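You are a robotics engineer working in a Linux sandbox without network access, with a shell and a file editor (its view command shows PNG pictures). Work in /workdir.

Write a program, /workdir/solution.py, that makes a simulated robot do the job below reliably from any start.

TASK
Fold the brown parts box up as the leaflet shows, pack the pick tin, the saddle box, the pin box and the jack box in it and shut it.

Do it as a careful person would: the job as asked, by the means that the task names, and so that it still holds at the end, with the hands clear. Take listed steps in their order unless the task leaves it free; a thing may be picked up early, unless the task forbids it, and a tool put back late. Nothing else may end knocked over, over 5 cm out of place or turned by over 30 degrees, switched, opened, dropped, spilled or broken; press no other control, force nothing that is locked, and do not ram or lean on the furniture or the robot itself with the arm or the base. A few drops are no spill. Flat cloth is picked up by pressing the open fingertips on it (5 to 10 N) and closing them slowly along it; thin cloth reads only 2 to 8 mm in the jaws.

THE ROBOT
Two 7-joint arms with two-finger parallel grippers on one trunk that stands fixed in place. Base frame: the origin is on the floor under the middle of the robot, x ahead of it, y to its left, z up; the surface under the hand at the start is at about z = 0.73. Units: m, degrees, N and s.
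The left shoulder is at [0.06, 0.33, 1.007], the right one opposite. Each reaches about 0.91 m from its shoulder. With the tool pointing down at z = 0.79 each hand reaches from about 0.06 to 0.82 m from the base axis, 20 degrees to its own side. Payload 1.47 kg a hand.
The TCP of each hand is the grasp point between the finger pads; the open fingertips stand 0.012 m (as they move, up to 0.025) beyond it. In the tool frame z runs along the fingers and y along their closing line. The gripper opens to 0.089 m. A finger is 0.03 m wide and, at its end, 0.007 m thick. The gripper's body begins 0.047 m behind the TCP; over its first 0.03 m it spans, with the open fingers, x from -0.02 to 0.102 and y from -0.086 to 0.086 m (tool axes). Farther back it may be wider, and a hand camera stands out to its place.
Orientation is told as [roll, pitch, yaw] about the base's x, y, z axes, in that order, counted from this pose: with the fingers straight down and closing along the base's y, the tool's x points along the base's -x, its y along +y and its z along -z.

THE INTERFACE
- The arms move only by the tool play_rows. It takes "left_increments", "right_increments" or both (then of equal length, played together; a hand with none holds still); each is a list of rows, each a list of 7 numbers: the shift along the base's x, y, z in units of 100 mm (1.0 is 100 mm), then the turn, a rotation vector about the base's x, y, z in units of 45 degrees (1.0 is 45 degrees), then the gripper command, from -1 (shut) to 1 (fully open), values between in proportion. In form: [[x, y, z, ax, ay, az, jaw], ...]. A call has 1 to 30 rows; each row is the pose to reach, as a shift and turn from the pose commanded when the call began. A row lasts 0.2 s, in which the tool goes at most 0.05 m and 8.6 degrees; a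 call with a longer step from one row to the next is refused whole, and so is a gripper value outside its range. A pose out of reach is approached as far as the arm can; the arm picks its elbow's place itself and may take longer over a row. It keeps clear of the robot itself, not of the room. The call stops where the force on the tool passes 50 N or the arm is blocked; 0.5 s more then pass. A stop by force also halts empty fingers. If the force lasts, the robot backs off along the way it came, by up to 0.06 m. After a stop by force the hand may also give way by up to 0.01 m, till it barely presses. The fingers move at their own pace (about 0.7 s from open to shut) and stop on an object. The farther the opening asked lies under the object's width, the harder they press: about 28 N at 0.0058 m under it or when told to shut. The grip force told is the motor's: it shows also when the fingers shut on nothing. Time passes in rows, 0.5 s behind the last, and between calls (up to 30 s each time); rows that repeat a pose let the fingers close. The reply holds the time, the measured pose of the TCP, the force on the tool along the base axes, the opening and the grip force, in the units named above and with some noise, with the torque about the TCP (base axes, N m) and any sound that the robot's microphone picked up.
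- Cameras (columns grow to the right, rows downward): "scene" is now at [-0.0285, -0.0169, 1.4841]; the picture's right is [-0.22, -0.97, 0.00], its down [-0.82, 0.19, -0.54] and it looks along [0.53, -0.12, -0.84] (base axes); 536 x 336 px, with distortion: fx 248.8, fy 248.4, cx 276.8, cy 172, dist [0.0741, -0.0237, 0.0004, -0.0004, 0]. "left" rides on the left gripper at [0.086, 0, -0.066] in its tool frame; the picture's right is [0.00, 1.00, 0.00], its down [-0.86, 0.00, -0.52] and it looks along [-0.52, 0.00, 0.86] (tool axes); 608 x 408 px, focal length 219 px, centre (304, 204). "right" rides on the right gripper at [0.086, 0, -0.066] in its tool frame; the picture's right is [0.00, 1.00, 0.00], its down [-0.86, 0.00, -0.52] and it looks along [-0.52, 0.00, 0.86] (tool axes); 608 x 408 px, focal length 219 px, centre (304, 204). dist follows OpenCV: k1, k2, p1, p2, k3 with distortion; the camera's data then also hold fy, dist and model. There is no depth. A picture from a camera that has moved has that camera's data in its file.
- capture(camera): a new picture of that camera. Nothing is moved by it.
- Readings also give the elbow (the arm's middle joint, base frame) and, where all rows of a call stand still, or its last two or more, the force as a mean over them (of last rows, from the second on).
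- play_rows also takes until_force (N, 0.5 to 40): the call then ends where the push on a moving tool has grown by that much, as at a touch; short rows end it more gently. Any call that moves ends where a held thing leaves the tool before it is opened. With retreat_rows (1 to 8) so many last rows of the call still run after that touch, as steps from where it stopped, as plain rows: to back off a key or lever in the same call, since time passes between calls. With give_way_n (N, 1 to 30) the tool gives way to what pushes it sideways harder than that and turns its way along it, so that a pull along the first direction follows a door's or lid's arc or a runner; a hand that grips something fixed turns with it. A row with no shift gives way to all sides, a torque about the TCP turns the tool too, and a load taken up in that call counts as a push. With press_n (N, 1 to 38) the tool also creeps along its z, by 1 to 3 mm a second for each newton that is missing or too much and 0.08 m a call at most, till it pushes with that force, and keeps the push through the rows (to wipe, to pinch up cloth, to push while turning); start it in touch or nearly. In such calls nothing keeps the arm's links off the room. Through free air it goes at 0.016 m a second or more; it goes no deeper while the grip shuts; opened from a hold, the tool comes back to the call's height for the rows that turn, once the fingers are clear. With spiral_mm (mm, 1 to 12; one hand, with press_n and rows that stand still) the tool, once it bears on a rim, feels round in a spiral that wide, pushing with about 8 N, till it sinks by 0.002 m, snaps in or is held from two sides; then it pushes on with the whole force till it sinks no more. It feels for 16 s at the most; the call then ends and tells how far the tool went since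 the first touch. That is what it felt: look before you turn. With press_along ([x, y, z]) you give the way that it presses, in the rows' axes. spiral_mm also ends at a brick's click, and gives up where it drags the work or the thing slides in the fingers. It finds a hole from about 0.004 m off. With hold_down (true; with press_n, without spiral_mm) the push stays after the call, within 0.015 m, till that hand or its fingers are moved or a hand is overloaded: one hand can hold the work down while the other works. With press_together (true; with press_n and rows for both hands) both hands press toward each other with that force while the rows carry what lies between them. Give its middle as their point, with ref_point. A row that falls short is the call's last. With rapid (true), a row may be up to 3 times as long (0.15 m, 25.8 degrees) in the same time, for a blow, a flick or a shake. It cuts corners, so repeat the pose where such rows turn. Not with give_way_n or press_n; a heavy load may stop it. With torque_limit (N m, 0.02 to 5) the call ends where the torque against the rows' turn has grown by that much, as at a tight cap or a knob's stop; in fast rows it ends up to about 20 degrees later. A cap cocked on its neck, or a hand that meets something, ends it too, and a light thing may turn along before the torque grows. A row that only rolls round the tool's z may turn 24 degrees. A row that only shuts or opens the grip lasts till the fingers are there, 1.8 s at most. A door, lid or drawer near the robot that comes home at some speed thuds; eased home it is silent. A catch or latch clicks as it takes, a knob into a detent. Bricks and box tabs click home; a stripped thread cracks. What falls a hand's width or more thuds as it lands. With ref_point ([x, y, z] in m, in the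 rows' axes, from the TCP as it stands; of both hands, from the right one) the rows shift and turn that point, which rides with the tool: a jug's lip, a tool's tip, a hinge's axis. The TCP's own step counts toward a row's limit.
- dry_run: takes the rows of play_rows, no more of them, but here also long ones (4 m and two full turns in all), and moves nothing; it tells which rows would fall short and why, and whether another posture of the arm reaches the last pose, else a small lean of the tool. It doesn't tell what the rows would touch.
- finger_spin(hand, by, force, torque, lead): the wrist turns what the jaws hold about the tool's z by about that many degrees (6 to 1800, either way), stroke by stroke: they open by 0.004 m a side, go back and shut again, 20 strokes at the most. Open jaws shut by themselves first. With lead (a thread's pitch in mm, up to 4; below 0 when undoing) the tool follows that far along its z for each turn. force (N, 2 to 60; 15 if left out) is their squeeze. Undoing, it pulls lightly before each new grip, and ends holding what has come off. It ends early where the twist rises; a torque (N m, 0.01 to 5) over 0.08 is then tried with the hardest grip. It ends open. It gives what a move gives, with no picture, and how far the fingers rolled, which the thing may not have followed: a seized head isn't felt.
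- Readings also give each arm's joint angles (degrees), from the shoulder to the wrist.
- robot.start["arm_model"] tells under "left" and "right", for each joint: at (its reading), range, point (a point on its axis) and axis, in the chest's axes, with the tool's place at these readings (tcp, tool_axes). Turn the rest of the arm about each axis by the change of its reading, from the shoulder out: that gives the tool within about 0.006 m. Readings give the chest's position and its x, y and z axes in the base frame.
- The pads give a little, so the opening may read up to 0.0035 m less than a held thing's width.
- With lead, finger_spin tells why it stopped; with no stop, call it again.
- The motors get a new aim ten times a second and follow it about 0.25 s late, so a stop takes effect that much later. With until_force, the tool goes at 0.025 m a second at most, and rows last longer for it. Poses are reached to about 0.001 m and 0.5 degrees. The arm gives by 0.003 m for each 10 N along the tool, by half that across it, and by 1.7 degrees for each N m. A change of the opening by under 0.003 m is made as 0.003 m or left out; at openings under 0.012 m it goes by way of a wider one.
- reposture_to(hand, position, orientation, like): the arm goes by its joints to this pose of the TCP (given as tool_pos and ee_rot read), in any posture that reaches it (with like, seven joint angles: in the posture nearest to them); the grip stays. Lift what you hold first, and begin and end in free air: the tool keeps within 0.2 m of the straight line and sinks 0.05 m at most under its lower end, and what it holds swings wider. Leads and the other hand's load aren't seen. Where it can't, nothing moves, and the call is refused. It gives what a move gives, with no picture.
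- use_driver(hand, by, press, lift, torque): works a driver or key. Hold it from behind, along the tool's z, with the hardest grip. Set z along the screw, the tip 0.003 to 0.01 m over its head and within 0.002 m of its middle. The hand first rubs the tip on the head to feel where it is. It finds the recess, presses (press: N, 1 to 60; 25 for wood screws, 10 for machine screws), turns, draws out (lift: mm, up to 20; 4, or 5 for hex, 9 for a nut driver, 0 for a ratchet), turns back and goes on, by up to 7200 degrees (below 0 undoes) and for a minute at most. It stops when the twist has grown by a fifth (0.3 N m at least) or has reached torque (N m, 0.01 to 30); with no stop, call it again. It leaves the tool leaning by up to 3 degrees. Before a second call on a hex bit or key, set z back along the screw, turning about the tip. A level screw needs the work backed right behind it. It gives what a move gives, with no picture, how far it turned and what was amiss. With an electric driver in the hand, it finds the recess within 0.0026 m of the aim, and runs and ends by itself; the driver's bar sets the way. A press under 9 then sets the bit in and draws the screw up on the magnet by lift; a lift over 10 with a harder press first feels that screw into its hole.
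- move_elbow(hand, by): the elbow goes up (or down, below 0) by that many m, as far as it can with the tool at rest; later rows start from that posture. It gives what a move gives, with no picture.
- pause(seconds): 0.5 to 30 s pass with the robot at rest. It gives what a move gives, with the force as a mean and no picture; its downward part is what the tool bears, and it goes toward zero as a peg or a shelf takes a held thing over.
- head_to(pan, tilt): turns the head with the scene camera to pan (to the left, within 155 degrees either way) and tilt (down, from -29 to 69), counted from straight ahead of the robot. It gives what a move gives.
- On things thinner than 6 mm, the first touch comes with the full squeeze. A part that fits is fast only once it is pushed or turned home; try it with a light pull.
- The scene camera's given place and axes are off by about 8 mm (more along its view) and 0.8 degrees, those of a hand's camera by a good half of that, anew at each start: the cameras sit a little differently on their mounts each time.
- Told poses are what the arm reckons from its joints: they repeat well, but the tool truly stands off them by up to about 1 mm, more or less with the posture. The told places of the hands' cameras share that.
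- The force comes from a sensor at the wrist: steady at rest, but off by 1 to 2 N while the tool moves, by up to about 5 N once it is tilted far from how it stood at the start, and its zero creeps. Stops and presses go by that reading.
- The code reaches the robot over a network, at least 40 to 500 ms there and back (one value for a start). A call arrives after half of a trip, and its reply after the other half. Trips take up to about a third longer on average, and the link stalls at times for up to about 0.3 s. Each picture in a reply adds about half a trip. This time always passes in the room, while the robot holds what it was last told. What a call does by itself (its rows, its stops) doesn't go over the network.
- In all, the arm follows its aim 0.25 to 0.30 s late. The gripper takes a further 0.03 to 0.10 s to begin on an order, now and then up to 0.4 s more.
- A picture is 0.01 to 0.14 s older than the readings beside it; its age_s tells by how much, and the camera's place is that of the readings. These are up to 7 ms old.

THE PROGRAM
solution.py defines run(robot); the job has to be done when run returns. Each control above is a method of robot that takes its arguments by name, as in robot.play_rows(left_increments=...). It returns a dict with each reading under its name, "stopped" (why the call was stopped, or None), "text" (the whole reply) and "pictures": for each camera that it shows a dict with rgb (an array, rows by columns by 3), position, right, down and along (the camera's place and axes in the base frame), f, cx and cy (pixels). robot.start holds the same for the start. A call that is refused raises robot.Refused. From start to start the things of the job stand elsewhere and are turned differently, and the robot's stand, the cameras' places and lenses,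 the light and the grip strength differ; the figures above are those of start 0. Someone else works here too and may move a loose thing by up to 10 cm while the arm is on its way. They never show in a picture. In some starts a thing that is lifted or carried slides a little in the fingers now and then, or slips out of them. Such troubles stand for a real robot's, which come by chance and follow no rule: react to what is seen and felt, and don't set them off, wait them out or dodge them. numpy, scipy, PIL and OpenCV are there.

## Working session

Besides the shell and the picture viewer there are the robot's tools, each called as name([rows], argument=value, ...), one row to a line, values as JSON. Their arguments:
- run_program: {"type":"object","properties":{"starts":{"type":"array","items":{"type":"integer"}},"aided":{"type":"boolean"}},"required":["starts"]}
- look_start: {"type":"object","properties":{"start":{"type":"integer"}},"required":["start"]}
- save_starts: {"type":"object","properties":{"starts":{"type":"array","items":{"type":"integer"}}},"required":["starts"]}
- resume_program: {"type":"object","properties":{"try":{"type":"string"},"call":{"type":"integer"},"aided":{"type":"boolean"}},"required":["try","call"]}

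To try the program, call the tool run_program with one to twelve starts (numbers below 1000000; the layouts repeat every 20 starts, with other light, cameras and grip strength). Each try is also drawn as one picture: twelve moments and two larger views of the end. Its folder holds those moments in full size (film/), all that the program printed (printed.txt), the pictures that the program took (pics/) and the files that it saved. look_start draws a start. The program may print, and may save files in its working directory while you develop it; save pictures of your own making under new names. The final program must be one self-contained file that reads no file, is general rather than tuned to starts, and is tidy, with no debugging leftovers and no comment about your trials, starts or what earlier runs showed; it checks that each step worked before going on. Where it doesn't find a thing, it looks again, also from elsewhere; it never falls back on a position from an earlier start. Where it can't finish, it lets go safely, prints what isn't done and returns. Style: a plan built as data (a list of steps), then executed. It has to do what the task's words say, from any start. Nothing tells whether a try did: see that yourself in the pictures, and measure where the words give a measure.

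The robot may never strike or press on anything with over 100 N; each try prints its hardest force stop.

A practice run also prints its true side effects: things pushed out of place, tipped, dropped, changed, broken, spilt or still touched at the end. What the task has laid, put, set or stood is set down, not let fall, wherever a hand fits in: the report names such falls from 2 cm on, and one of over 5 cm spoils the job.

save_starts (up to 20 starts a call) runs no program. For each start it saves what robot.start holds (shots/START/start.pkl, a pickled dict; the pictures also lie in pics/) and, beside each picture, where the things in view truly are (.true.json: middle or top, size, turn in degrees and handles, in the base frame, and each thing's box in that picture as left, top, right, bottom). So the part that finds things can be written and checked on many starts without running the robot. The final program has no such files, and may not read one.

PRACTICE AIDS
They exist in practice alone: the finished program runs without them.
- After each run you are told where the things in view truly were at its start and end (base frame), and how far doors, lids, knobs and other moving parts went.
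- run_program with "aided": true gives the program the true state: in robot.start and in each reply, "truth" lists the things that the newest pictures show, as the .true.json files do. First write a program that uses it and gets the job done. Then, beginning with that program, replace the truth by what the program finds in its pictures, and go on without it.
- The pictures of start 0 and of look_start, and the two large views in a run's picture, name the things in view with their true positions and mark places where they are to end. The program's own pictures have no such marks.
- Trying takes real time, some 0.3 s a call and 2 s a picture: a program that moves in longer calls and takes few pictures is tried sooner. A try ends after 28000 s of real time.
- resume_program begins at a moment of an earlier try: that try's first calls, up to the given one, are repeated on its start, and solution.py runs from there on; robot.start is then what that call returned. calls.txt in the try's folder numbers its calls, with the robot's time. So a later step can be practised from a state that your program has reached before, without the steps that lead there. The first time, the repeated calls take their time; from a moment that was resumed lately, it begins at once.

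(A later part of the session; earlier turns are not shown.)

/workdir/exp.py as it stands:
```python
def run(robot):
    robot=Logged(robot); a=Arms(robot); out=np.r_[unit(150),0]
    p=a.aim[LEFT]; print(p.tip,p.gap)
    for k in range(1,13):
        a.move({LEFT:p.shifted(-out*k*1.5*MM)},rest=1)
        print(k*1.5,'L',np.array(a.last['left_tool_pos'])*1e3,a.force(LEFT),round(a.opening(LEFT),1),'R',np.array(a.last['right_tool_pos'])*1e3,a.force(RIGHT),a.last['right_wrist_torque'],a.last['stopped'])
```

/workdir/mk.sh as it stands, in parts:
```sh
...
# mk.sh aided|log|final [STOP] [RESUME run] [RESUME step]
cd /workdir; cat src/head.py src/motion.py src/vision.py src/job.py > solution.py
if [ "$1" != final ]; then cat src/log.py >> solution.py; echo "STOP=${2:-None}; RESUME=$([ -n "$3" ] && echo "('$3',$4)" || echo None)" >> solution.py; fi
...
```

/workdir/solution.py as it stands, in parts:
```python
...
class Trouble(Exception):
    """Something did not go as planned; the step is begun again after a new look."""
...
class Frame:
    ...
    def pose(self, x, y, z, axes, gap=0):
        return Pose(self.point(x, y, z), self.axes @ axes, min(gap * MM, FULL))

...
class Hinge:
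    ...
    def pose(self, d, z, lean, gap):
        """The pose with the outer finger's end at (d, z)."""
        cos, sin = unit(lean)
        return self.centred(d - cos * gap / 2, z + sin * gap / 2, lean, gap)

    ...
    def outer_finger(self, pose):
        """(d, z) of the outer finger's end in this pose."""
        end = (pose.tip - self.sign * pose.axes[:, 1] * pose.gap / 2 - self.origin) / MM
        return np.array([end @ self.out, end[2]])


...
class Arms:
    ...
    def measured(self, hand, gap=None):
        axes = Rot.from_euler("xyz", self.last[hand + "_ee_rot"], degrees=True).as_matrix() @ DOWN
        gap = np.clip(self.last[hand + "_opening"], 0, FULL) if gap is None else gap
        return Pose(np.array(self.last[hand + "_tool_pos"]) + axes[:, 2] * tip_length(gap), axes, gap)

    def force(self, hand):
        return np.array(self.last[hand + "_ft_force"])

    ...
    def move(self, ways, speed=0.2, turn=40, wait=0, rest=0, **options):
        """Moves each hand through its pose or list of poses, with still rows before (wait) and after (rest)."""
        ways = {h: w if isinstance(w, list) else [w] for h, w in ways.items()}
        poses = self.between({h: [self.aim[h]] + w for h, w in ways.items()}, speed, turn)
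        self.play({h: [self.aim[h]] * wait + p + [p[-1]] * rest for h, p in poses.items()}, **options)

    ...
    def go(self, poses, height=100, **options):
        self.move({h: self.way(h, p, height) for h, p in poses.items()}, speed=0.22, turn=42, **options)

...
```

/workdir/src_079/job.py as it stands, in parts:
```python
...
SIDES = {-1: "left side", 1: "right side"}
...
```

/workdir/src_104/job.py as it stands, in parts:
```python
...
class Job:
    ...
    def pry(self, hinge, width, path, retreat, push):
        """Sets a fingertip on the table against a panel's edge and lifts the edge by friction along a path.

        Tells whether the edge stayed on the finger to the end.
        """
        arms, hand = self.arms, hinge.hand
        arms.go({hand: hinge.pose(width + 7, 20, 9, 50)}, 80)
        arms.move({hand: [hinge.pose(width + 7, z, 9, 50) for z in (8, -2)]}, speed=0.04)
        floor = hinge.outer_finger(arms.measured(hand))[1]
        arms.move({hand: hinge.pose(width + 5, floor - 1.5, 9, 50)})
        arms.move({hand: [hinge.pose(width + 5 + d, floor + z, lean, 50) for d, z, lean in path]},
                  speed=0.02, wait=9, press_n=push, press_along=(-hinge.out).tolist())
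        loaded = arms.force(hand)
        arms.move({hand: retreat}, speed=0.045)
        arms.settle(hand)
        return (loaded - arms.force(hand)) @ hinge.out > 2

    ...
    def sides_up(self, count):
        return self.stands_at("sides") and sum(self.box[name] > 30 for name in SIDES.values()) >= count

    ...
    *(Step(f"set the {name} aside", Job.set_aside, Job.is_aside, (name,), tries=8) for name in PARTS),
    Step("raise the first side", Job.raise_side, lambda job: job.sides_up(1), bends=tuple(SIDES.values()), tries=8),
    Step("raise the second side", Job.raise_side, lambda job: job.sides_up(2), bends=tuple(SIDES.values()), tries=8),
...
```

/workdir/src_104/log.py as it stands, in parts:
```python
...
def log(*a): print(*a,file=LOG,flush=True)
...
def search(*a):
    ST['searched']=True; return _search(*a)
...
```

```bash
cd /workdir && cat > t27.py <<'E'
import re,glob,sys
import numpy as np
for d in sorted(glob.glob('runs/08[3-9]_*')+glob.glob('runs/104_*')):
    try: L=open(d+'/log.txt').read()
    except: continue
    calls=re.split(r'\n(?=#\d+ )',L)
    for i,c in enumerate(calls):
        if re.match(r"#\d+ \S+ raise_side/lift/pry \['press_n",c):
            m0=re.findall(r'\n     ([lr]) q=(\[.*?\]) p=(\[.*?\]) f=(\[.*?\])',calls[i-1]); h=m0[0][0]
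            m1=[x for x in re.findall(r'\n     ([lr]) q=(\[.*?\]) p=(\[.*?\]) f=(\[.*?\])',c) if x[0]==h]
            st=re.search(r'stopped in row (\d+) \((\w+)',c)
            q=eval(m0[0][1])
            if st or q[5]<25 or q[1]<20: print(d[5:],h,m0[0][1],m1 and m1[0][1],m0[0][2],st.groups() if st else '')
E
python3 t27.py | cut -c1-200 | head -90
```

```text
083_start21 l [15, 12, 10, 144, 16, 20, 11] [-3, 7, 22, 144, 63, 33, -36] [424.2, 141.3, 756.9] 
083_start27 r [21, 16, 9, 139, 14, 21, 16] [19, 16, 11, 139, 17, 21, 15] [432.8, -101.6, 757.2] ('12', 'left')
083_start27 r [21, 16, 9, 139, 14, 21, 18] [-4, 11, 29, 141, 63, 29, -31] [432.2, -97.3, 757.2] 
083_start31 l [0, 13, -2, 140, 20, 28, -26] [-13, 13, 1, 132, 41, 54, -49] [467.0, 322.4, 757.7] 
083_start31 r [22, 14, 9, 142, 16, 20, 16] [1, 9, 25, 143, 66, 30, -33] [419.7, -101.9, 757.1] 
083_start32 l [9, 12, 16, 145, 13, 20, 12] [-11, 6, 30, 145, 62, 33, -36] [420.4, 143.0, 757.4] 
083_start33 r [17, 15, 13, 141, 12, 20, 20] [-8, 10, 34, 143, 64, 28, -32] [422.7, -101.5, 757.4] 
086_start22 l [4, 6, 18, 157, -16, 9, -70] [7, 8, 12, 141, -151, 4, 61] [395.4, 178.0, 756.8] 
086_start22 l [9, 7, 13, 156, -14, 10, -72] [29, 6, -13, 157, -49, -2, -42] [400.0, 173.4, 756.5] ('17', 'right')
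086_start22 l [7, 8, 15, 153, -15, 10, -71] [85, 19, -73, 156, -62, -21, -26] [410.9, 171.5, 756.7] ('23', 'right')
086_start22 r [16, 23, 10, 127, 10, 26, 17] [18, 24, 9, 126, 8, 28, 20] [495.6, -103.5, 757.2] ('11', 'left')
086_start24 l [2, 8, 0, 151, 24, 16, 23] [-10, 0, 8, 152, 85, 25, -36] [443.2, 320.6, 758.0] 
086_start26 l [22, 12, 5, 145, 19, 21, 8] [5, 6, 14, 145, 64, 34, -37] [419.9, 141.4, 757.1] 
086_start28 l [6, 2, 28, 159, 24, 16, 8] [6, 3, 28, 158, 23, 16, 11] [340.2, 142.5, 757.1] ('12', 'right')
086_start28 l [10, 2, 24, 159, 24, 16, 10] [4, -5, 21, 158, 75, 35, -42] [339.6, 140.1, 757.1] 
086_start29 r [26, 22, 1, 128, 18, 26, 12] [27, 23, 0, 127, 16, 27, 14] [490.4, -102.7, 756.9] ('11', 'left')
086_start30 l [3, 10, 20, 151, -11, 11, 92] [13, 14, 10, 155, -7, -24, 88] [421.8, 162.8, 756.2] 
086_start30 l [4, 12, 18, 149, -12, 12, 94] [18, 14, 4, 156, -10, -25, 92] [427.7, 157.0, 756.4] 
086_start30 l [6, 12, 17, 148, -12, 12, 94] [9, 11, 13, 153, -16, -3, 97] [432.5, 148.4, 756.5] ('18', 'right')
086_start30 l [2, 14, 21, 145, -17, 13, -83] [25, 12, -4, 157, -16, -24, -83] [443.7, 144.5, 756.1] 
086_start34 r [28, 58, 14, 66, -4, 57, 1] [27, 58, 16, 66, -2, 57, 1] [592.4, 95.5, 757.0] ('13', 'left')
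086_start34 r [28, 58, 14, 65, -4, 57, 2] [29, 58, 14, 65, -4, 57, 3] [588.6, 101.7, 757.3] ('11', 'left')
086_start34 l [15, 12, 10, 145, 17, 20, 10] [-2, 6, 21, 145, 64, 34, -36] [420.1, 143.3, 757.0] 
086_start35 l [-14, 16, 6, 138, 15, 27, -13] [-30, 14, 12, 133, 44, 48, -42] [484.1, 373.4, 757.0] 
086_start35 r [21, 18, 7, 136, 15, 23, 15] [-2, 13, 26, 138, 60, 30, -30] [450.6, -104.0, 757.4] 
086_start36 l [8, 16, 15, 140, 10, 22, 14] [-16, 11, 34, 140, 57, 32, -32] [449.6, 143.8, 756.8] 
086_start37 l [-5, 18, -7, 134, 21, 32, -29] [-19, 18, -3, 125, 40, 57, -49] [489.2, 410.7, 757.0] 
086_start37 r [21, 16, 9, 140, 15, 21, 17] [-2, 10, 27, 141, 63, 30, -31] [431.0, -101.8, 757.3] 
086_start38 l [14, 11, 12, 147, 17, 19, 10] [12, 11, 15, 147, 22, 19, 7] [410.1, 144.8, 757.0] ('13', 'right')
086_start38 l [14, 11, 13, 147, 16, 19, 12] [-3, 5, 24, 147, 67, 33, -37] [408.7, 138.2, 757.2] 
086_start45 l [13, 16, 10, 138, 14, 23, 10] [-9, 12, 26, 138, 56, 34, -32] [455.3, 142.0, 757.4] 
087_start39 l [14, 19, 4, 132, 15, 29, -9] [-4, 17, 14, 129, 44, 47, -38] [484.7, 171.1, 756.6] 
087_start39 r [20, 15, 10, 140, 14, 21, 17] [-2, 10, 27, 142, 64, 30, -32] [426.8, -102.2, 757.1] 
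087_start42 l [10, 6, 13, 157, -12, 9, -73] [11, 8, 8, 140, -152, 4, 62] [394.8, 177.5, 756.4] 
087_start42 l [6, 7, 17, 156, -15, 9, -71] [13, 3, 7, 146, -153, 3, 65] [398.1, 172.0, 756.8] 
087_start44 l [-8, 8, 9, 152, 21, 15, 25] [-22, 0, 20, 152, 85, 25, -36] [441.5, 320.6, 757.4] 
087_start48 l [8, 2, 26, 159, 24, 16, 10] [4, -6, 22, 159, 74, 35, -41] [339.8, 141.7, 757.3] 
087_start50 l [2, 10, 20, 151, -12, 11, 93] [12, 8, 9, 164, -10, -25, 90] [422.0, 162.1, 757.0] 
087_start54 l [10, 13, 16, 144, 13, 20, 13] [-11, 8, 30, 144, 62, 33, -36] [424.3, 140.3, 757.1] 
087_start58 l [14, 12, 12, 146, 16, 20, 12] [-4, 6, 24, 146, 64, 33, -36] [416.8, 140.8, 756.9] 
089_start60 l [25, 18, 1, 135, 18, 27, -4] [7, 14, 12, 133, 51, 42, -37] [453.1, 116.4, 757.3] 
089_start60 r [17, 13, 14, 144, 13, 19, 20] [-6, 7, 33, 145, 67, 28, -33] [407.4, -102.2, 757.3] 
089_start61 l [15, 13, 10, 144, 16, 21, 11] [-4, 7, 22, 144, 63, 34, -36] [428.3, 143.1, 757.0] 
089_start62 l [5, 6, 17, 157, -15, 9, -71] [13, 2, 7, 148, -154, 4, 66] [393.6, 177.9, 756.9] 
089_start63 l [3, 9, 24, 151, 14, 18, 14] [-14, 2, 35, 150, 67, 34, -38] [390.7, 142.5, 757.2] 
089_start65 l [13, 16, 10, 140, 14, 22, 10] [-8, 11, 26, 140, 58, 34, -33] [449.7, 141.0, 757.1] 
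089_start66 l [14, 12, 12, 145, 16, 20, 11] [-4, 6, 24, 146, 64, 34, -37] [418.2, 141.7, 757.4] 
104_start110 l [2, 11, 20, 150, -13, 11, 94] [2, 11, 19, 150, -13, 9, 94] [424.2, 161.4, 757.0] ('13', 'right')
104_start110 l [9, 11, 14, 150, -7, 11, 89] [6, 9, 16, 155, -6, -2, 88] [428.7, 160.4, 757.4] ('18', 'right')
104_start110 l [8, 12, 14, 148, -10, 12, 92] [8, 13, 14, 148, -10, 9, 91] [437.7, 156.0, 757.3] ('13', 'right')
104_start110 l [14, 13, 10, 147, -4, 12, -93] [3, 10, 20, 155, -3, -7, -96] [443.6, 155.4, 757.1] ('21', 'right')
104_start110 l [7, 15, 16, 144, -11, 14, -88] [12, 14, 9, 156, -9, -24, -91] [452.3, 149.7, 757.0] 
104_start111 l [-1, 14, 0, 140, 18, 29, -25] [-14, 13, 3, 132, 40, 54, -49] [467.1, 321.2, 757.3] 
104_start111 r [23, 14, 8, 142, 16, 20, 16] [2, 8, 24, 143, 66, 30, -33] [419.0, -103.7, 757.2] 
104_start112 l [9, 12, 17, 146, 12, 19, 14] [-12, 6, 31, 145, 62, 33, -35] [420.6, 142.7, 757.0] 
104_start113 r [23, 15, 8, 141, 16, 21, 16] [0, 9, 25, 142, 66, 30, -33] [426.5, -103.2, 756.6] 
104_start114 l [9, 13, 16, 145, 13, 20, 13] [-12, 7, 31, 145, 62, 33, -35] [423.1, 141.6, 757.0] 
104_start115 l [-14, 16, 6, 138, 16, 28, -13] [-30, 14, 12, 133, 44, 48, -42] [484.6, 375.4, 757.1] 
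104_start115 r [22, 18, 7, 136, 14, 23, 15] [-2, 13, 26, 138, 60, 30, -30] [448.9, -102.1, 757.0] 
104_start116 l [8, 16, 15, 139, 11, 22, 13] [-15, 12, 33, 140, 55, 32, -31] [451.7, 142.2, 757.1] 
104_start117 l [-6, 18, -7, 133, 20, 32, -29] [-20, 18, -2, 125, 40, 57, -49] [490.7, 410.3, 756.7] 
104_start117 r [20, 15, 10, 141, 15, 20, 16] [1, 18, 34, 137, 62, 20, -24] [423.6, -102.5, 757.7] 
104_start117 r [1, 16, 27, 142, 1, 20, 27] [-43, 20, 68, 145, 46, 18, -20] [423.1, -104.3, 757.5] 
104_start118 l [14, 10, 12, 148, 18, 19, 10] [-2, 4, 22, 147, 65, 34, -37] [408.1, 143.8, 756.9] 
104_start119 l [12, 19, 6, 133, 14, 28, -8] [-6, 17, 16, 129, 43, 46, -38] [482.2, 172.3, 757.3] 
104_start119 r [22, 15, 8, 141, 16, 21, 16] [1, 9, 24, 142, 64, 30, -32] [424.6, -101.7, 757.1] 
```

```bash
cd /workdir && python3 - <<'E'
p='src/job.py'; s=open(p).read()
old='''        arms.go({hand: hinge.pose(width + 7, 20, 9, 50)}, 80)
        arms.move({hand: [hinge.pose(width + 7, z, 9, 50) for z in (8, -2)]}, speed=0.04)
        floor = hinge.outer_finger(arms.measured(hand))[1]
        arms.move({hand: hinge.pose(width + 5, floor - 1.5, 9, 50)})
'''
new='''        arms.go({hand: hinge.pose(width + 7, 20, 9, 50)}, 80)
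        free = arms.force(hand)
        arms.move({hand: [hinge.pose(width + 7, z, 9, 50) for z in (8, -2)]}, speed=0.04)
        for floor in hinge.outer_finger(arms.measured(hand))[1] - np.array([0, 1.5, 3]):
            arms.move({hand: hinge.pose(width + 5, floor - 1.5, 9, 50)})
            if (arms.force(hand) - free)[2] > 1.5:
                break
        else:
            raise Trouble("the fingertip has not found the table")
'''
assert old in s; s=s.replace(old,new)
old='lambda job: job.sides_up(1), bends=tuple(SIDES.values()), tries=8)'
assert old in s; s=s.replace(old,old.replace('tries=8','tries=12'))
open(p,'w').write(s)
E
mv exp.py exp_105.txt; ./mk.sh final; wc solution.py; grep -nE "open\(|pickle|truth|import " solution.py; python3 -m pyflakes solution.py 2>&1 | head
```

```text
 1519 10080 81481 solution.py
7:import re
8:from collections import namedtuple
9:from functools import cached_property
10:from itertools import product
12:import cv2
13:import numpy as np
14:from scipy.spatial.transform import Rotation as Rot
python3.13: No module named pyflakes
```

```bash
cd /workdir && cat src/vision.py
```

```text
# ---------------------------------------------------------------- the things

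def mirrored(half):
    return half + [(-x, y) for x, y in half[::-1]]


def paired(name, parent, at, outward, outline):
    """A panel on the blank's right and its mirror image on the left."""
    return {f"{side} {name}": Panel(parent.format(side), (sign * at[0], at[1]), 90 + sign * (outward - 90), [(sign * x, y) for x, y in outline])
            for side, sign in (("left", -1), ("right", 1))}


# The flat blank. Each panel hangs on its parent by a crease through a point, and lies outward from it toward a bearing.
Panel = namedtuple("Panel", "parent at outward outline")
PANELS = {
    "tray": Panel(None, (0, 69.1), -90, mirrored([(88, 69.6), (88, -69.6)])),
    **paired("side", "tray", (86.5, 0), 0, [(85.8, 66), (135.6, 66), (135.6, -66), (85.8, -66)]),
    **paired("back ear", "{} side", (0, 65.6), 90, [(89, 64.5), (89, 121.9), (124.3, 121.9), (133.8, 102), (133.8, 64.5)]),
    **paired("front ear", "{} side", (0, -65.6), -90, [(89, -64.5), (89, -125.9), (124.3, -125.9), (133.8, -105.5), (133.8, -64.5)]),
    "front wall": Panel("tray", (0, -69.1), -90, mirrored([(87.8, -69), (87.8, -119)])),
    "wall top": Panel("front wall", (0, -118.1), -90, mirrored([(85, -118), (85, -126)])),
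    "inner wall": Panel("wall top", (0, -125), -90, mirrored([(84, -123.5), (81.3, -172.6), (66, -172.6), (64, -175.5), (32, -175.5), (30, -172.6)])),
    "back wall": Panel("tray", (0, 69.1), 90, mirrored([(86.5, 68.5), (86.5, 118)])),
    "lid": Panel("back wall", (0, 118), 90, mirrored([(83.2, 118), (83.2, 247.5)])),
    **paired("lid wing", "lid", (82, 0), 0, [(82, 124.5), (94, 128.8), (106, 139), (115.5, 153.3), (123.3, 171), (123.3, 223.5), (82, 240)]),
    "lid flap": Panel("lid", (0, 246), 90, mirrored([(77.7, 246), (65.8, 287)])),
}
NAMES = list(PANELS)
SIDES = {-1: "left side", 1: "right side"}
WINGS = {-1: "left lid wing", 1: "right lid wing"}
EARS = {(-1, 1): "left back ear", (1, 1): "right back ear", (-1, -1): "left front ear", (1, -1): "right front ear"}
ROLL = ("front wall", "wall top", "inner wall")
SPINE = ("tray", "back wall", "lid")
SHUT = {"tray": 0, "back wall": 89, "lid": 91, "lid flap": 88}

# The angles that each crease, or run of creases, may stand at.
CHOICES = {
    **{(name,): [(a,) for a in range(0, 111, 10)] for name in (*SIDES.values(), *WINGS.values(), "lid flap")},
    **{(name,): [(a,) for a in range(-20, 111, 10)] for name in EARS.values()},
    ROLL: [(a, b, 0) for a in range(0, 61, 10) for b in range(0, 91, 15)] + [(70, 80, 10), (70, 80, 50), (90, 80, 100)],
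    SPINE: [(tipped * a, a, b) for a in range(0, 61, 6) for tipped in (0, 1) for b in (0, 10)]
    + [(0, a, b) for a in (45, 60, 75, 90) for b in range(15, 91, 15)],
    tuple(SHUT): [tuple(SHUT.values())],
}


def normalised(vectors):
    return vectors / (np.linalg.norm(vectors, axis=-1, keepdims=True) + 1e-9)


def rim_of(outline, step):
    """Points at about even steps round an outline, and the outward direction at each."""
    corners, points, normals = np.array(outline, float), [], []
    sense = np.sign(cv2.contourArea(corners.astype(np.float32), True))
    for a, b in zip(corners, np.roll(corners, -1, axis=0)):
        length = np.linalg.norm(b - a)
        count = round(length / step)
        points += [a + (b - a) * (k + 0.5) / count for k in range(count)]
        normals += [sense * np.array([b[1] - a[1], a[0] - b[0]]) / length] * count
    return np.array(points), np.array(normals)


class Blank:
    """The blank's panels as masks with one cell a mm, and as points on their faces and rims."""

    CORNER = np.array([-150, -190])

    def __init__(self):
        self.masks = [cv2.fillPoly(np.zeros((500, 300), np.uint8), [np.int32((panel.outline - self.CORNER - 0.5) * 16)], 1, shift=4) > 0
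                      for panel in PANELS.values()]
        rims = [rim_of(panel.outline, 7) for panel in PANELS.values()]
        self.rim_panel = np.concatenate([np.full(len(points), index) for index, (points, _) in enumerate(rims)])
        self.rim, self.outward = (np.pad(np.concatenate(part), ((0, 0), (0, 1))) for part in zip(*rims))
        self.face_panel, rows, columns = np.nonzero(np.array(self.masks)[:, 6::12, 6::12])
        self.face = np.pad(np.c_[columns, rows] * 12 + 6 + self.CORNER, ((0, 0), (0, 1)))

    def covers(self, panel, x, y):
        return self.masks[panel][np.clip(y - self.CORNER[1], 0, 499).astype(int), np.clip(x - self.CORNER[0], 0, 299).astype(int)]


BLANK = Blank()


class Box(Frame):
    """The parts box: the place of its floor, the angle of each crease, and how far the tray is tipped back."""

    def __init__(self, x, y, yaw, angles):
        super().__init__(x, y, yaw)
        self.angles = dict(angles)

    def __getitem__(self, name):
        return self.angles.get(name, 0.0)

    @property
    def tipped(self):
        return self["tray"] > 20

    def bent(self, angles):
        return Box(*self.origin[:2], self.yaw, {**self.angles, **angles})

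    def outline(self):
        """Corner points that span the box, in its own frame."""
        front = -75 if self["front wall"] > 60 else -175
        return np.array([(x * s, y, 0) for s in (-1, 1) for x, y in ((83, front), (125, max(front, -125)), (123, 222), (70, 287))])

    @cached_property
    def frames(self):
        """For each panel, the turn and the shift that take the middle of its card from the flat blank to its place."""
        frames = {None: (self.axes, self.point(0, 0, 1.5))}
        for name, panel in PANELS.items():
            turn = cv2.Rodrigues(np.radians(self[name]) * np.r_[unit(panel.outward - 90), 0])[0]
            (axes, shift), at = frames[panel.parent], np.r_[panel.at, 0] * MM
            frames[name] = axes @ turn, shift + axes @ (at - turn @ at)
        return tuple(np.array(part) for part in zip(*(frames[name] for name in NAMES)))

    def placed(self, panels, points):
        turns, shifts = self.frames
        return np.einsum("nij,nj->ni", turns[panels], points * MM) + shifts[panels]

    def hit(self, eye, rays):
        """The panel that each ray from the eye meets first, or -1."""
        panels, depths = np.full(len(rays), -1), np.full(len(rays), np.inf)
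        for index, (turn, shift) in enumerate(zip(*self.frames)):
            start, (x, y, z) = (eye - shift) @ turn / MM, turn.T @ rays.T
            far = (np.array([[1.3], [-1.3]]) - start[2]) / np.where(z == 0, 1e-9, z)
            met = BLANK.covers(index, start[0] + far * x, start[1] + far * y).any(axis=0) & (far[0] > 0) & (far[0] < depths)
            panels[met], depths[met] = index, far[0, met]
        return panels

    def contour(self, view):
        """The rim points that outline the box in a view: their panels, places in the blank, pixels and outward directions."""
        panels, rim = BLANK.rim_panel, BLANK.rim
        middle, inner, along = (view.project(self.placed(panels, p)) for p in (rim, rim - BLANK.outward, rim + np.cross(BLANK.outward, UP)))
        normals = normalised((along - middle)[:, ::-1] * (1, -1))
        normals *= np.sign(np.sum(normals * (middle - inner), axis=1, keepdims=True))
        face = np.sign(np.sum(normals * (view.project(self.placed(panels, rim + UP)) - middle), axis=1))
        rim = rim + 1.5 * face[:, None] * UP
        pixels = view.project(self.placed(panels, rim))
        met = self.hit(view.position, view.rays(np.concatenate([pixels + normals * k for k in (-1, 1.5, 4)]))).reshape(3, -1)
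        free = (met[0] >= 0) & (met[1] < 0) & (met[2] < 0) & view.shows(pixels, 5)
        return panels[free], rim[free], pixels[free], normals[free]


class Part(Frame):
    def __init__(self, x, y, yaw, size):
        super().__init__(x, y, yaw)
        self.size = size

    def placed(self, points):
        return self.origin + points @ self.axes.T * MM

    def contour(self, view):
        """The points that outline the part in a view, and the outward direction in the picture at each."""
        corners = np.array(list(product((-0.5, 0.5), (-0.5, 0.5), (0, 1)))) * self.size
        pixels = view.project(self.placed(corners))
        hull = cv2.convexHull(pixels.astype(np.float32), returnPoints=False)[:, 0]
        rim, normals = [], []
        for a, b in zip(hull, np.roll(hull, -1)):
            parts = np.linspace(0.17, 0.83, int(np.linalg.norm(corners[b] - corners[a]) // 7))
            rim += [corners[a] + part * (corners[b] - corners[a]) for part in parts]
            normals += [normalised((pixels[b] - pixels[a])[::-1] * (1, -1))] * len(parts)
        return self.placed(np.array(rim)), np.array(normals)


# ---------------------------------------------------------------- the cameras

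class View:
    """One picture, with its camera's place as corrected by the mount: a shift (mm) and a turn in the camera's axes."""

    def __init__(self, camera, picture, mount):
        self.camera, self.mount = camera, mount
        self.told = np.array(picture["position"], float), np.array([picture["right"], picture["down"], picture["along"]], float)
        self.focal = np.array([picture["f"], picture.get("fy") or picture["f"]])
        self.centre = np.array([picture["cx"], picture["cy"]]) - 0.5
        self.dist = picture.get("dist")
        self.rgb = np.asarray(picture["rgb"], np.float32)
        smooth = np.log(cv2.GaussianBlur(self.rgb, (0, 0), 0.8) + 2)
        tint = smooth[..., [0, 2]] - smooth[..., [1]]
        greenish = (tint[..., 0] < -0.12) & (tint[..., 1] < 0.02) & (smooth[..., 1] > 4)
        self.tint = tint - np.median(tint[greenish], axis=0)
        self.light = smooth[..., 1] - np.median(smooth[..., 1][greenish])
        self.mat = (np.linalg.norm(self.tint, axis=2) < 0.11) & (self.light > -1)
        red, blue = self.tint[..., 0], self.tint[..., 1]
        self.card = (red > 0.25) & (red < 0.75) & (red - blue > 0.36) & (blue < -0.04) & (self.light > -1.5)
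        self.plain = (red - blue < 0.26) & (self.light > -1.1)

    def coloured(self, name):
        """The pixels that have this part's colour."""
        red, blue, light = self.tint[..., 0], self.tint[..., 1], self.light
        return {"jack box": (red + 0.45 * blue > 0.48) & (light > -2),
                "saddle box": (blue - 0.3 * red > 0.24) & (red < 0.15) & (light > -1.5),
                "pick tin": (red < -0.12 + 0.35 * np.minimum(light, 0)) & (blue < 0) & (light > -1.5),
                "pin box": (np.hypot(red - 0.27, blue - 0.06) < 0.12) & (light > -0.6)}[name]

    @property
    def position(self):
        return self.told[0] + self.mount[:3] * MM @ self.told[1]

    @property
    def axes(self):
        return cv2.Rodrigues(np.radians(self.mount[3:]))[0] @ self.told[1]

    def distorted(self, points):
        if self.dist is None:
            return points
        (k1, k2, p1, p2, k3), x, y = self.dist, points[..., 0], points[..., 1]
        r2 = np.minimum(x * x + y * y, 2.5)
        scale = 1 + r2 * (k1 + r2 * (k2 + r2 * k3))
        return np.stack([x * scale + 2 * p1 * x * y + p2 * (r2 + 2 * x * x), y * scale + p1 * (r2 + 2 * y * y) + 2 * p2 * x * y], -1)

    def project(self, points):
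        local = (points - self.position) @ self.axes.T
        return self.distorted(local[..., :2] / np.maximum(local[..., 2:], 1e-3)) * self.focal + self.centre

    def rays(self, pixels):
        seen = points = np.clip((pixels - self.centre) / self.focal, -2, 2)
        for _ in range(4):
            points = points + seen - self.distorted(points)
        return np.c_[points, np.ones(len(points))] @ self.axes

    def ground(self, rays):
        """Where these rays meet the table's plane."""
        return self.position + rays * (self.position[2] - TABLE) / np.maximum(-rays[:, 2:], 1e-3)

    def scale(self, point):
        """Pixels to a mm at this point."""
        return self.focal[0] * MM / ((point - self.position) @ self.axes[2])

    def shows(self, pixels, margin=0):
        return np.all((pixels >= margin) & (pixels < np.array(self.rgb.shape[1::-1]) - 1 - margin), axis=-1)

    @staticmethod
    def sample(image, pixels):
        flat = np.clip(pixels, -1e4, 1e4).astype(np.float32)
        return cv2.remap(image.astype(np.float32), flat[..., 0], flat[..., 1], cv2.INTER_LINEAR)

    def edges(self, mask, pixels, normals, reach):
        """How far along each normal, within reach (pixels), the masked thing ends, and whether it clearly does so."""
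        steps, rows = np.arange(-reach - 4, reach + 4.1, 0.5), np.arange(len(pixels))[:, None]
        lines = pixels[:, None] + steps[:, None] * normals[:, None]
        drop = cv2.filter2D(self.sample(mask, lines), -1, np.array([[1] * 6 + [0] + [-1] * 6]) / 6)[:, 8:-8]
        best = np.argmax(drop - 0.03 * np.abs(steps[8:-8]), axis=1)[:, None]
        sideways = normals[:, None, ::-1] * (1, -1)
        colours = np.mean([self.sample(self.rgb, lines[rows, best + np.arange(17)] + k * sideways) for k in (-1, 0, 1)], axis=0)
        inside, outside = colours[:, :3].mean(axis=1) + 1, colours[:, -3:].mean(axis=1) + 1
        hue = normalised(normalised(outside) - normalised(inside))
        rises = np.diff(np.einsum("nkc,nc->nk", colours, hue), axis=1).clip(0)
        offsets = steps[8 + best[:, 0]] + rises ** 2 @ np.arange(-3.75, 4, 0.5) / (np.sum(rises ** 2, axis=1) + 1e-9)
        return offsets, (drop[rows, best][:, 0] > 0.6) & (np.sum((outside - inside) * hue, axis=1) > 8)


class Mat:
    """The free part of the green mat: its near edge, its far end at the leaflet, and the room round each place."""

    STEP, X, Y = 0.005, np.arange(0.1, 1.0, 0.005), np.arange(-0.7, 0.6, 0.005)

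    def __init__(self, views, box, parts):
        grid = np.stack(np.meshgrid(self.X, self.Y, [TABLE], indexing="ij"), -1)[:, :, 0]
        mat = np.any([v.sample(v.mat, v.project(grid)) > 0.5 for v in views], axis=0)
        mat = cv2.morphologyEx(mat.astype(np.uint8), cv2.MORPH_OPEN, np.ones((5, 5), np.uint8)) > 0
        middle = np.abs(self.Y + 0.2) < 0.2
        self.near = self.X[np.argmax(mat[:, middle].mean(axis=1) > 0.3)]
        local = box.local(grid)
        free = mat | (grid[..., 0] < self.near + 0.02) | ((np.abs(local[..., 0]) < 150) & (np.abs(local[..., 1] - 56) < 245))
        for part in parts:
            free |= np.linalg.norm(grid[..., :2] - part.origin[:2] - (0.007, 0), axis=2) < 0.055
        taken = cv2.morphologyEx((~free).astype(np.uint8), cv2.MORPH_OPEN, np.ones((9, 9), np.uint8))
        self.distances = cv2.distanceTransform(1 - taken, cv2.DIST_L2, 5) * self.STEP
        ahead = taken[:, np.abs(self.Y - 0.02) < 0.2].any(axis=1) & (self.X > self.near + 0.3)
        self.far = self.X[np.argmax(ahead)] if ahead.any() else self.X[-1]

    def room(self, points):
        """The distance (m) from each point to the nearest thing that stands on or beside the mat."""
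        cells = np.round((points[..., :2] - (self.X[0], self.Y[0])) / self.STEP).astype(int).clip(0, np.array(self.distances.shape) - 1)
        return self.distances[cells[..., 0], cells[..., 1]]


class Evidence:
    """A thinned set of the views' pixels round the box, against which a shape of the box is rated."""

    def __init__(self, views, box, on_wood):
        self.samples = []
        for view in views:
            stride = 2 if view.camera == "scene" else 4
            rows, columns = np.mgrid[:view.rgb.shape[0]:stride, :view.rgb.shape[1]:stride].reshape(2, -1)
            rays, toward = view.rays(np.c_[columns, rows]), box.point(0, 55, 40) - view.position
            near = np.linalg.norm(np.cross(rays, toward), axis=1) < 0.27 * np.linalg.norm(rays, axis=1)
            beside = cv2.dilate(view.card.astype(np.uint8), np.ones((31, 31))) > 0
            card, plain, light, beside = (image[rows, columns] for image in (view.card, view.plain, view.light, beside))
            sparse = (rows + columns) % (4 * stride) == 0
            keep = near & (card | plain) & (beside | sparse) & ~on_wood(view, rays)
            self.samples.append((view.position, rays[keep], card[keep], light[keep]))

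    def misfit(self, box):
        """The count of pixels that contradict this shape, by their colour or by an uneven shade within a panel."""
        total = 0
        for eye, rays, card, light in self.samples:
            panels = box.hit(eye, rays)
            total += np.sum((panels >= 0) != card)
            panels, light = panels[card & (panels >= 0)], light[card & (panels >= 0)]
            shade = np.bincount(panels, light) / np.maximum(np.bincount(panels), 1)
            total += 0.6 * np.minimum(((light - shade[panels]) / 0.3) ** 2, 1).sum()
        return total

    def likeliest(self, box, bent):
        """The box with each crease at the angle that fits best; those in bent are changed more readily."""
        misfit = self.misfit(box)
        for names in sorted(CHOICES, key=lambda names: -np.isin(names, bent).mean()):
            shapes = [box.bent(dict(zip(names, angles))) for angles in CHOICES[names]]
            misfits = [self.misfit(shape) for shape in shapes]
            if misfit - min(misfits) > (12 if set(names) & set(bent) else 40):
                box, misfit = shapes[np.argmin(misfits)], min(misfits)
        return box


def adjust(residuals, values, belief, spread):
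    """Robust least squares, from the values on, with each held to a belief within its spread."""
    for _ in range(2):
        errors, step = residuals(values), np.zeros(len(values))
        slopes = np.array([(residuals(values + 0.02 * change) - errors) / 0.02 for change in np.eye(len(values))])
        for scale in (4, 2, 1, 0.7, 0.7):
            weighted = slopes / (1 + ((errors + step @ slopes) / scale) ** 2)
            step = -np.linalg.solve(weighted @ slopes.T + np.diag(spread ** -2.0), weighted @ errors + (values - belief) / spread ** 2)
        values = values + step
    return values


class Eyes:
    def __init__(self, robot):
        self.robot, self.mounts = robot, {camera: np.zeros(6) for camera in ("scene", *HANDS)}
        self.table_edge = -1.0

    def on_wood(self, view, rays):
        """Whether these rays end on the table's near edge, which has the card's colour."""
        return np.abs(view.ground(rays)[:, 0] - self.table_edge + 0.015) < 0.027

    def view(self, camera):
        return View(camera, self.robot.capture(camera=camera)["pictures"][camera], self.mounts[camera])

    def fit(self, views, box, spreads, give=0.35, reaches=(9, 5, 2.5)):
        """Draws the box's outline onto the card's edges, by its place, the creases in spreads and the cameras' mounts.

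        Returns the share of the outline that then lies on an edge, and the box.
        """
        def unpack(values):
            mounts = dict(zip(self.mounts, values[3 + len(spreads):].reshape(-1, 6)))
            for view in views:
                view.mount = mounts[view.camera]
            return Box(*values[:2] * MM, wrap(values[2]), {**box.angles, **dict(zip(spreads, values[3:]))})

        def residuals(values):
            shape = unpack(values)
            return np.concatenate([np.sum((view.project(shape.placed(panels, rim)) - pixels) * normals, axis=1)
                                   for view, panels, rim, pixels, normals in matches])

        values = belief = np.concatenate([box.origin[:2] / MM, [box.yaw], [box[name] for name in spreads], *self.mounts.values()])
        spread = np.r_[50, 50, 20, list(spreads.values()), give * np.tile([4, 4, 4, 0.4, 0.4, 0.4], len(self.mounts))]
        for reach in reaches:
            matches, count = [], 0
            for view in views:
                panels, rim, pixels, normals = unpack(values).contour(view)
                if len(pixels):
                    offsets, clear = view.edges(view.card, pixels, normals, reach)
                    behind = view.sample(view.light, (pixels + (offsets[:, None] + 3) * normals)[None])[0]
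                    telling = (behind > -0.8) & ~self.on_wood(view, view.rays(pixels))
                    use, count = clear & telling, count + telling.sum()
                    matches.append((view, panels[use], rim[use], (pixels + offsets[:, None] * normals)[use], normals[use]))
            if sum(len(match[1]) for match in matches) < 30:
                return 0, box
            values = adjust(residuals, values, belief, spread)
        return np.sum(np.abs(residuals(values)) < 1) / count, unpack(values)

    @staticmethod
    def search(views, box, unknown):
        """The likeliest places of a box of this shape anywhere on the table, leaving out the panels that are unknown."""
        step, span, rise = 0.008, 40, 0.02
        xs, ys = np.arange(0.2 - span * step, 0.85 + span * step, step), np.arange(-0.4 - span * step, 0.5 + span * step, step)
        known = ~np.isin(BLANK.face_panel, [NAMES.index(name) for name in unknown if name not in SPINE])
        points = Box(0, 0, 0, box.angles).placed(BLANK.face_panel[known], BLANK.face[known])[::2]
        levels = np.round((points[:, 2] - TABLE) / rise).astype(int).clip(0)
        grids = [np.stack(np.meshgrid(xs, ys, [TABLE + 0.002 + level * rise], indexing="ij"), -1)[:, :, 0] for level in range(levels.max() + 1)]
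        votes = [sum(v.sample(v.card - 2.0 * v.mat, v.project(grid)) for v in views) for grid in grids]
        found = []
        for yaw in range(-180, 180, 6):
            cells = np.round((points @ rot("z", yaw).T)[:, :2] / step).astype(int) + span
            total = sum(votes[level][i:i + len(xs) - 2 * span, j:j + len(ys) - 2 * span] for level, (i, j) in zip(levels, cells))
            i, j = np.unravel_index(total.argmax(), total.shape)
            found.append((total[i, j], Box(xs[i + span], ys[j + span], yaw, box.angles)))
        best = []
        for _, place in sorted(found, key=lambda f: -f[0]):
            if all(abs(wrap(place.yaw - other.yaw)) > 25 for other in best):
                best.append(place)
        return best[:4]

    def fit_creases(self, views, box, bent):
        spreads = {name: 12.0 if name in bent and name != "inner wall" else 2.0 for name in NAMES}
        spreads.update(dict.fromkeys(SPINE, 12.0) if box.tipped else {"tray": 0.1})
        return self.fit(views, box, spreads)

    def shape(self, views, box, bent):
        """Tries the creases at all their angles and fits the place and the angles closely, in turns; returns what fit does."""
        evidence = Evidence(views, box, self.on_wood)
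        share, box = self.fit_creases(views, evidence.likeliest(box, bent), bent)
        for _ in range(2):
            better = evidence.likeliest(box, bent)
            if better is box:
                break
            share, box = self.fit_creases(views, better, bent)
        return share, box

    def find_box(self, views, old, bent=()):
        """The box near where it was, else anywhere on the table, else None; bent names the creases that have been worked on."""
        if old is None:
            found = [self.fit(views, place, {}, 2, (14, 9, 5, 2.5)) for place in self.search(views, Box(0, 0, 0, {}), ())]
        else:
            found = [self.shape(views, old, bent)]
            if found[0][0] < 0.8:
                shapes = [old]
                if old["back wall"] > 20 or "back wall" in bent:
                    shapes += [old.bent(dict(zip(SPINE, angles))) for angles in ((0, 43, 8), (43, 43, 8), (0, 89, 91))]
                places = [self.fit(views, place, {}) for shape in shapes for place in self.search(views, shape, bent)]
                found += [self.shape(views, place, bent) for _, place in sorted(places, key=lambda f: -f[0])[:2]]
        share, box = max(found, key=lambda f: f[0])
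        return self.fit(views, box, {}, 0.35 if old else 2, (2.5,))[1] if share > 0.6 else None

    def calibrate(self, views, box):
        """Finds how the cameras sit on their mounts, from views of the flat blank from several sides."""
        share, box = self.fit(views, box, {}, 1.5, (14, 10, 6, 3, 2))
        if share < 0.7:
            raise Trouble("the views of the blank do not agree")
        self.mounts = {view.camera: view.mount for view in views}
        return box

    @staticmethod
    def fit_part(views, name, place):
        """The pose near a place at which the part's outline has the most contrast; returns that contrast (0 to 1) too."""
        rounding = (2, 2, 1) if name == "pick tin" else 0
        part = Part(*place[:2], 0, np.subtract(PARTS[name], rounding))
        masks = [cv2.GaussianBlur(view.coloured(name).astype(np.float32), (0, 0), 0.8) for view in views]
        for step, count, turns, filling in ((2.0, 10, range(0, 180, 6), 0.4), (0.7, 5, range(-6, 7), 0)):
            shifts, found = np.array(list(product(*[range(-count, count + 1)] * 2, [0]))) * step * MM, []
            for turn in turns:
                trial, total = Part(*part.origin[:2], part.yaw + turn, part.size), 0
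                for view, mask in zip(views, masks):
                    points, normals = trial.contour(view)
                    pixels, reach = view.project(points + shifts[:, None]), max(1, 1.3 * step * view.scale(place))
                    inner, outer = (view.sample(view.rgb, pixels + k * normals) for k in (-reach, reach))
                    contrast = np.linalg.norm(inner - outer, axis=2) / (np.linalg.norm(inner + outer, axis=2) + 40)
                    spilt = np.maximum(*(view.sample(mask, pixels + k * normals) for k in (reach + 1.5, reach + 4)))
                    worth = contrast / (contrast + 0.06) * (1 - spilt) + filling * view.sample(mask, pixels - (reach + 0.5) * normals)
                    total += np.mean(worth * view.shows(pixels, 3), axis=1) / len(views)
                found.append((total.max(), Part(*(trial.origin + shifts[total.argmax()])[:2], trial.yaw, part.size)))
            share, part = max(found, key=lambda f: f[0])
        return share, Part(*part.origin[:2], part.yaw, PARTS[name])

    def find_part(self, views, name, mat=None):
        """A part by its colour, with mat or card round it, and by its outline; None if it is not in sight."""
        step = 0.003
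        grid = np.stack(np.meshgrid(np.arange(0.15, 0.9, step), np.arange(-0.66, 0.48, step), [TABLE + 0.014], indexing="ij"), -1)[:, :, 0]
        radius = np.hypot(*np.mgrid[-18:19, -18:19]) * step / MM
        middle, ring = (zone / zone.sum() for zone in (radius < 20, (radius > 44) & (radius < 54)))
        spots, ruled_out = [], mat.room(grid) < 0.012 if mat else False
        for view in views:
            pixels = view.project(grid)
            coloured, green, card = (view.sample(mask, pixels) for mask in (view.coloured(name), view.mat, view.card))
            whole = cv2.erode(view.shows(pixels).astype(np.uint8), (radius < 38).astype(np.uint8))
            spots.append(cv2.filter2D(coloured, -1, middle - 2 * ring).clip(0) * whole * (cv2.filter2D(green + card, -1, ring) > 0.35))
            ruled_out |= cv2.filter2D(green, -1, middle) > 0.95
        total, found = sum(spots) * ~ruled_out, []
        for _ in range(2):
            at = np.unravel_index(total.argmax(), total.shape)
            seeing = [view for view, spot in zip(views, spots) if spot[at] > 0.2]
            if seeing and total[at]:
                contrast, part = self.fit_part(seeing, name, grid[at])
                if contrast > 0.35:
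                    found.append((contrast * total[at], part))
            total = total * (np.linalg.norm(grid - grid[at], axis=2) > 0.06)
        return max(found, key=lambda f: f[0])[1] if found else None

    @staticmethod
    def moved(before, now, box):
        """Whether card has given way to mat between two pictures of the box from one place."""
        bared = cv2.morphologyEx((before.card & now.mat).astype(np.uint8), cv2.MORPH_OPEN, np.ones((2, 2), np.uint8))
        return bared.sum() / now.scale(box.origin) ** 2 > 550
```

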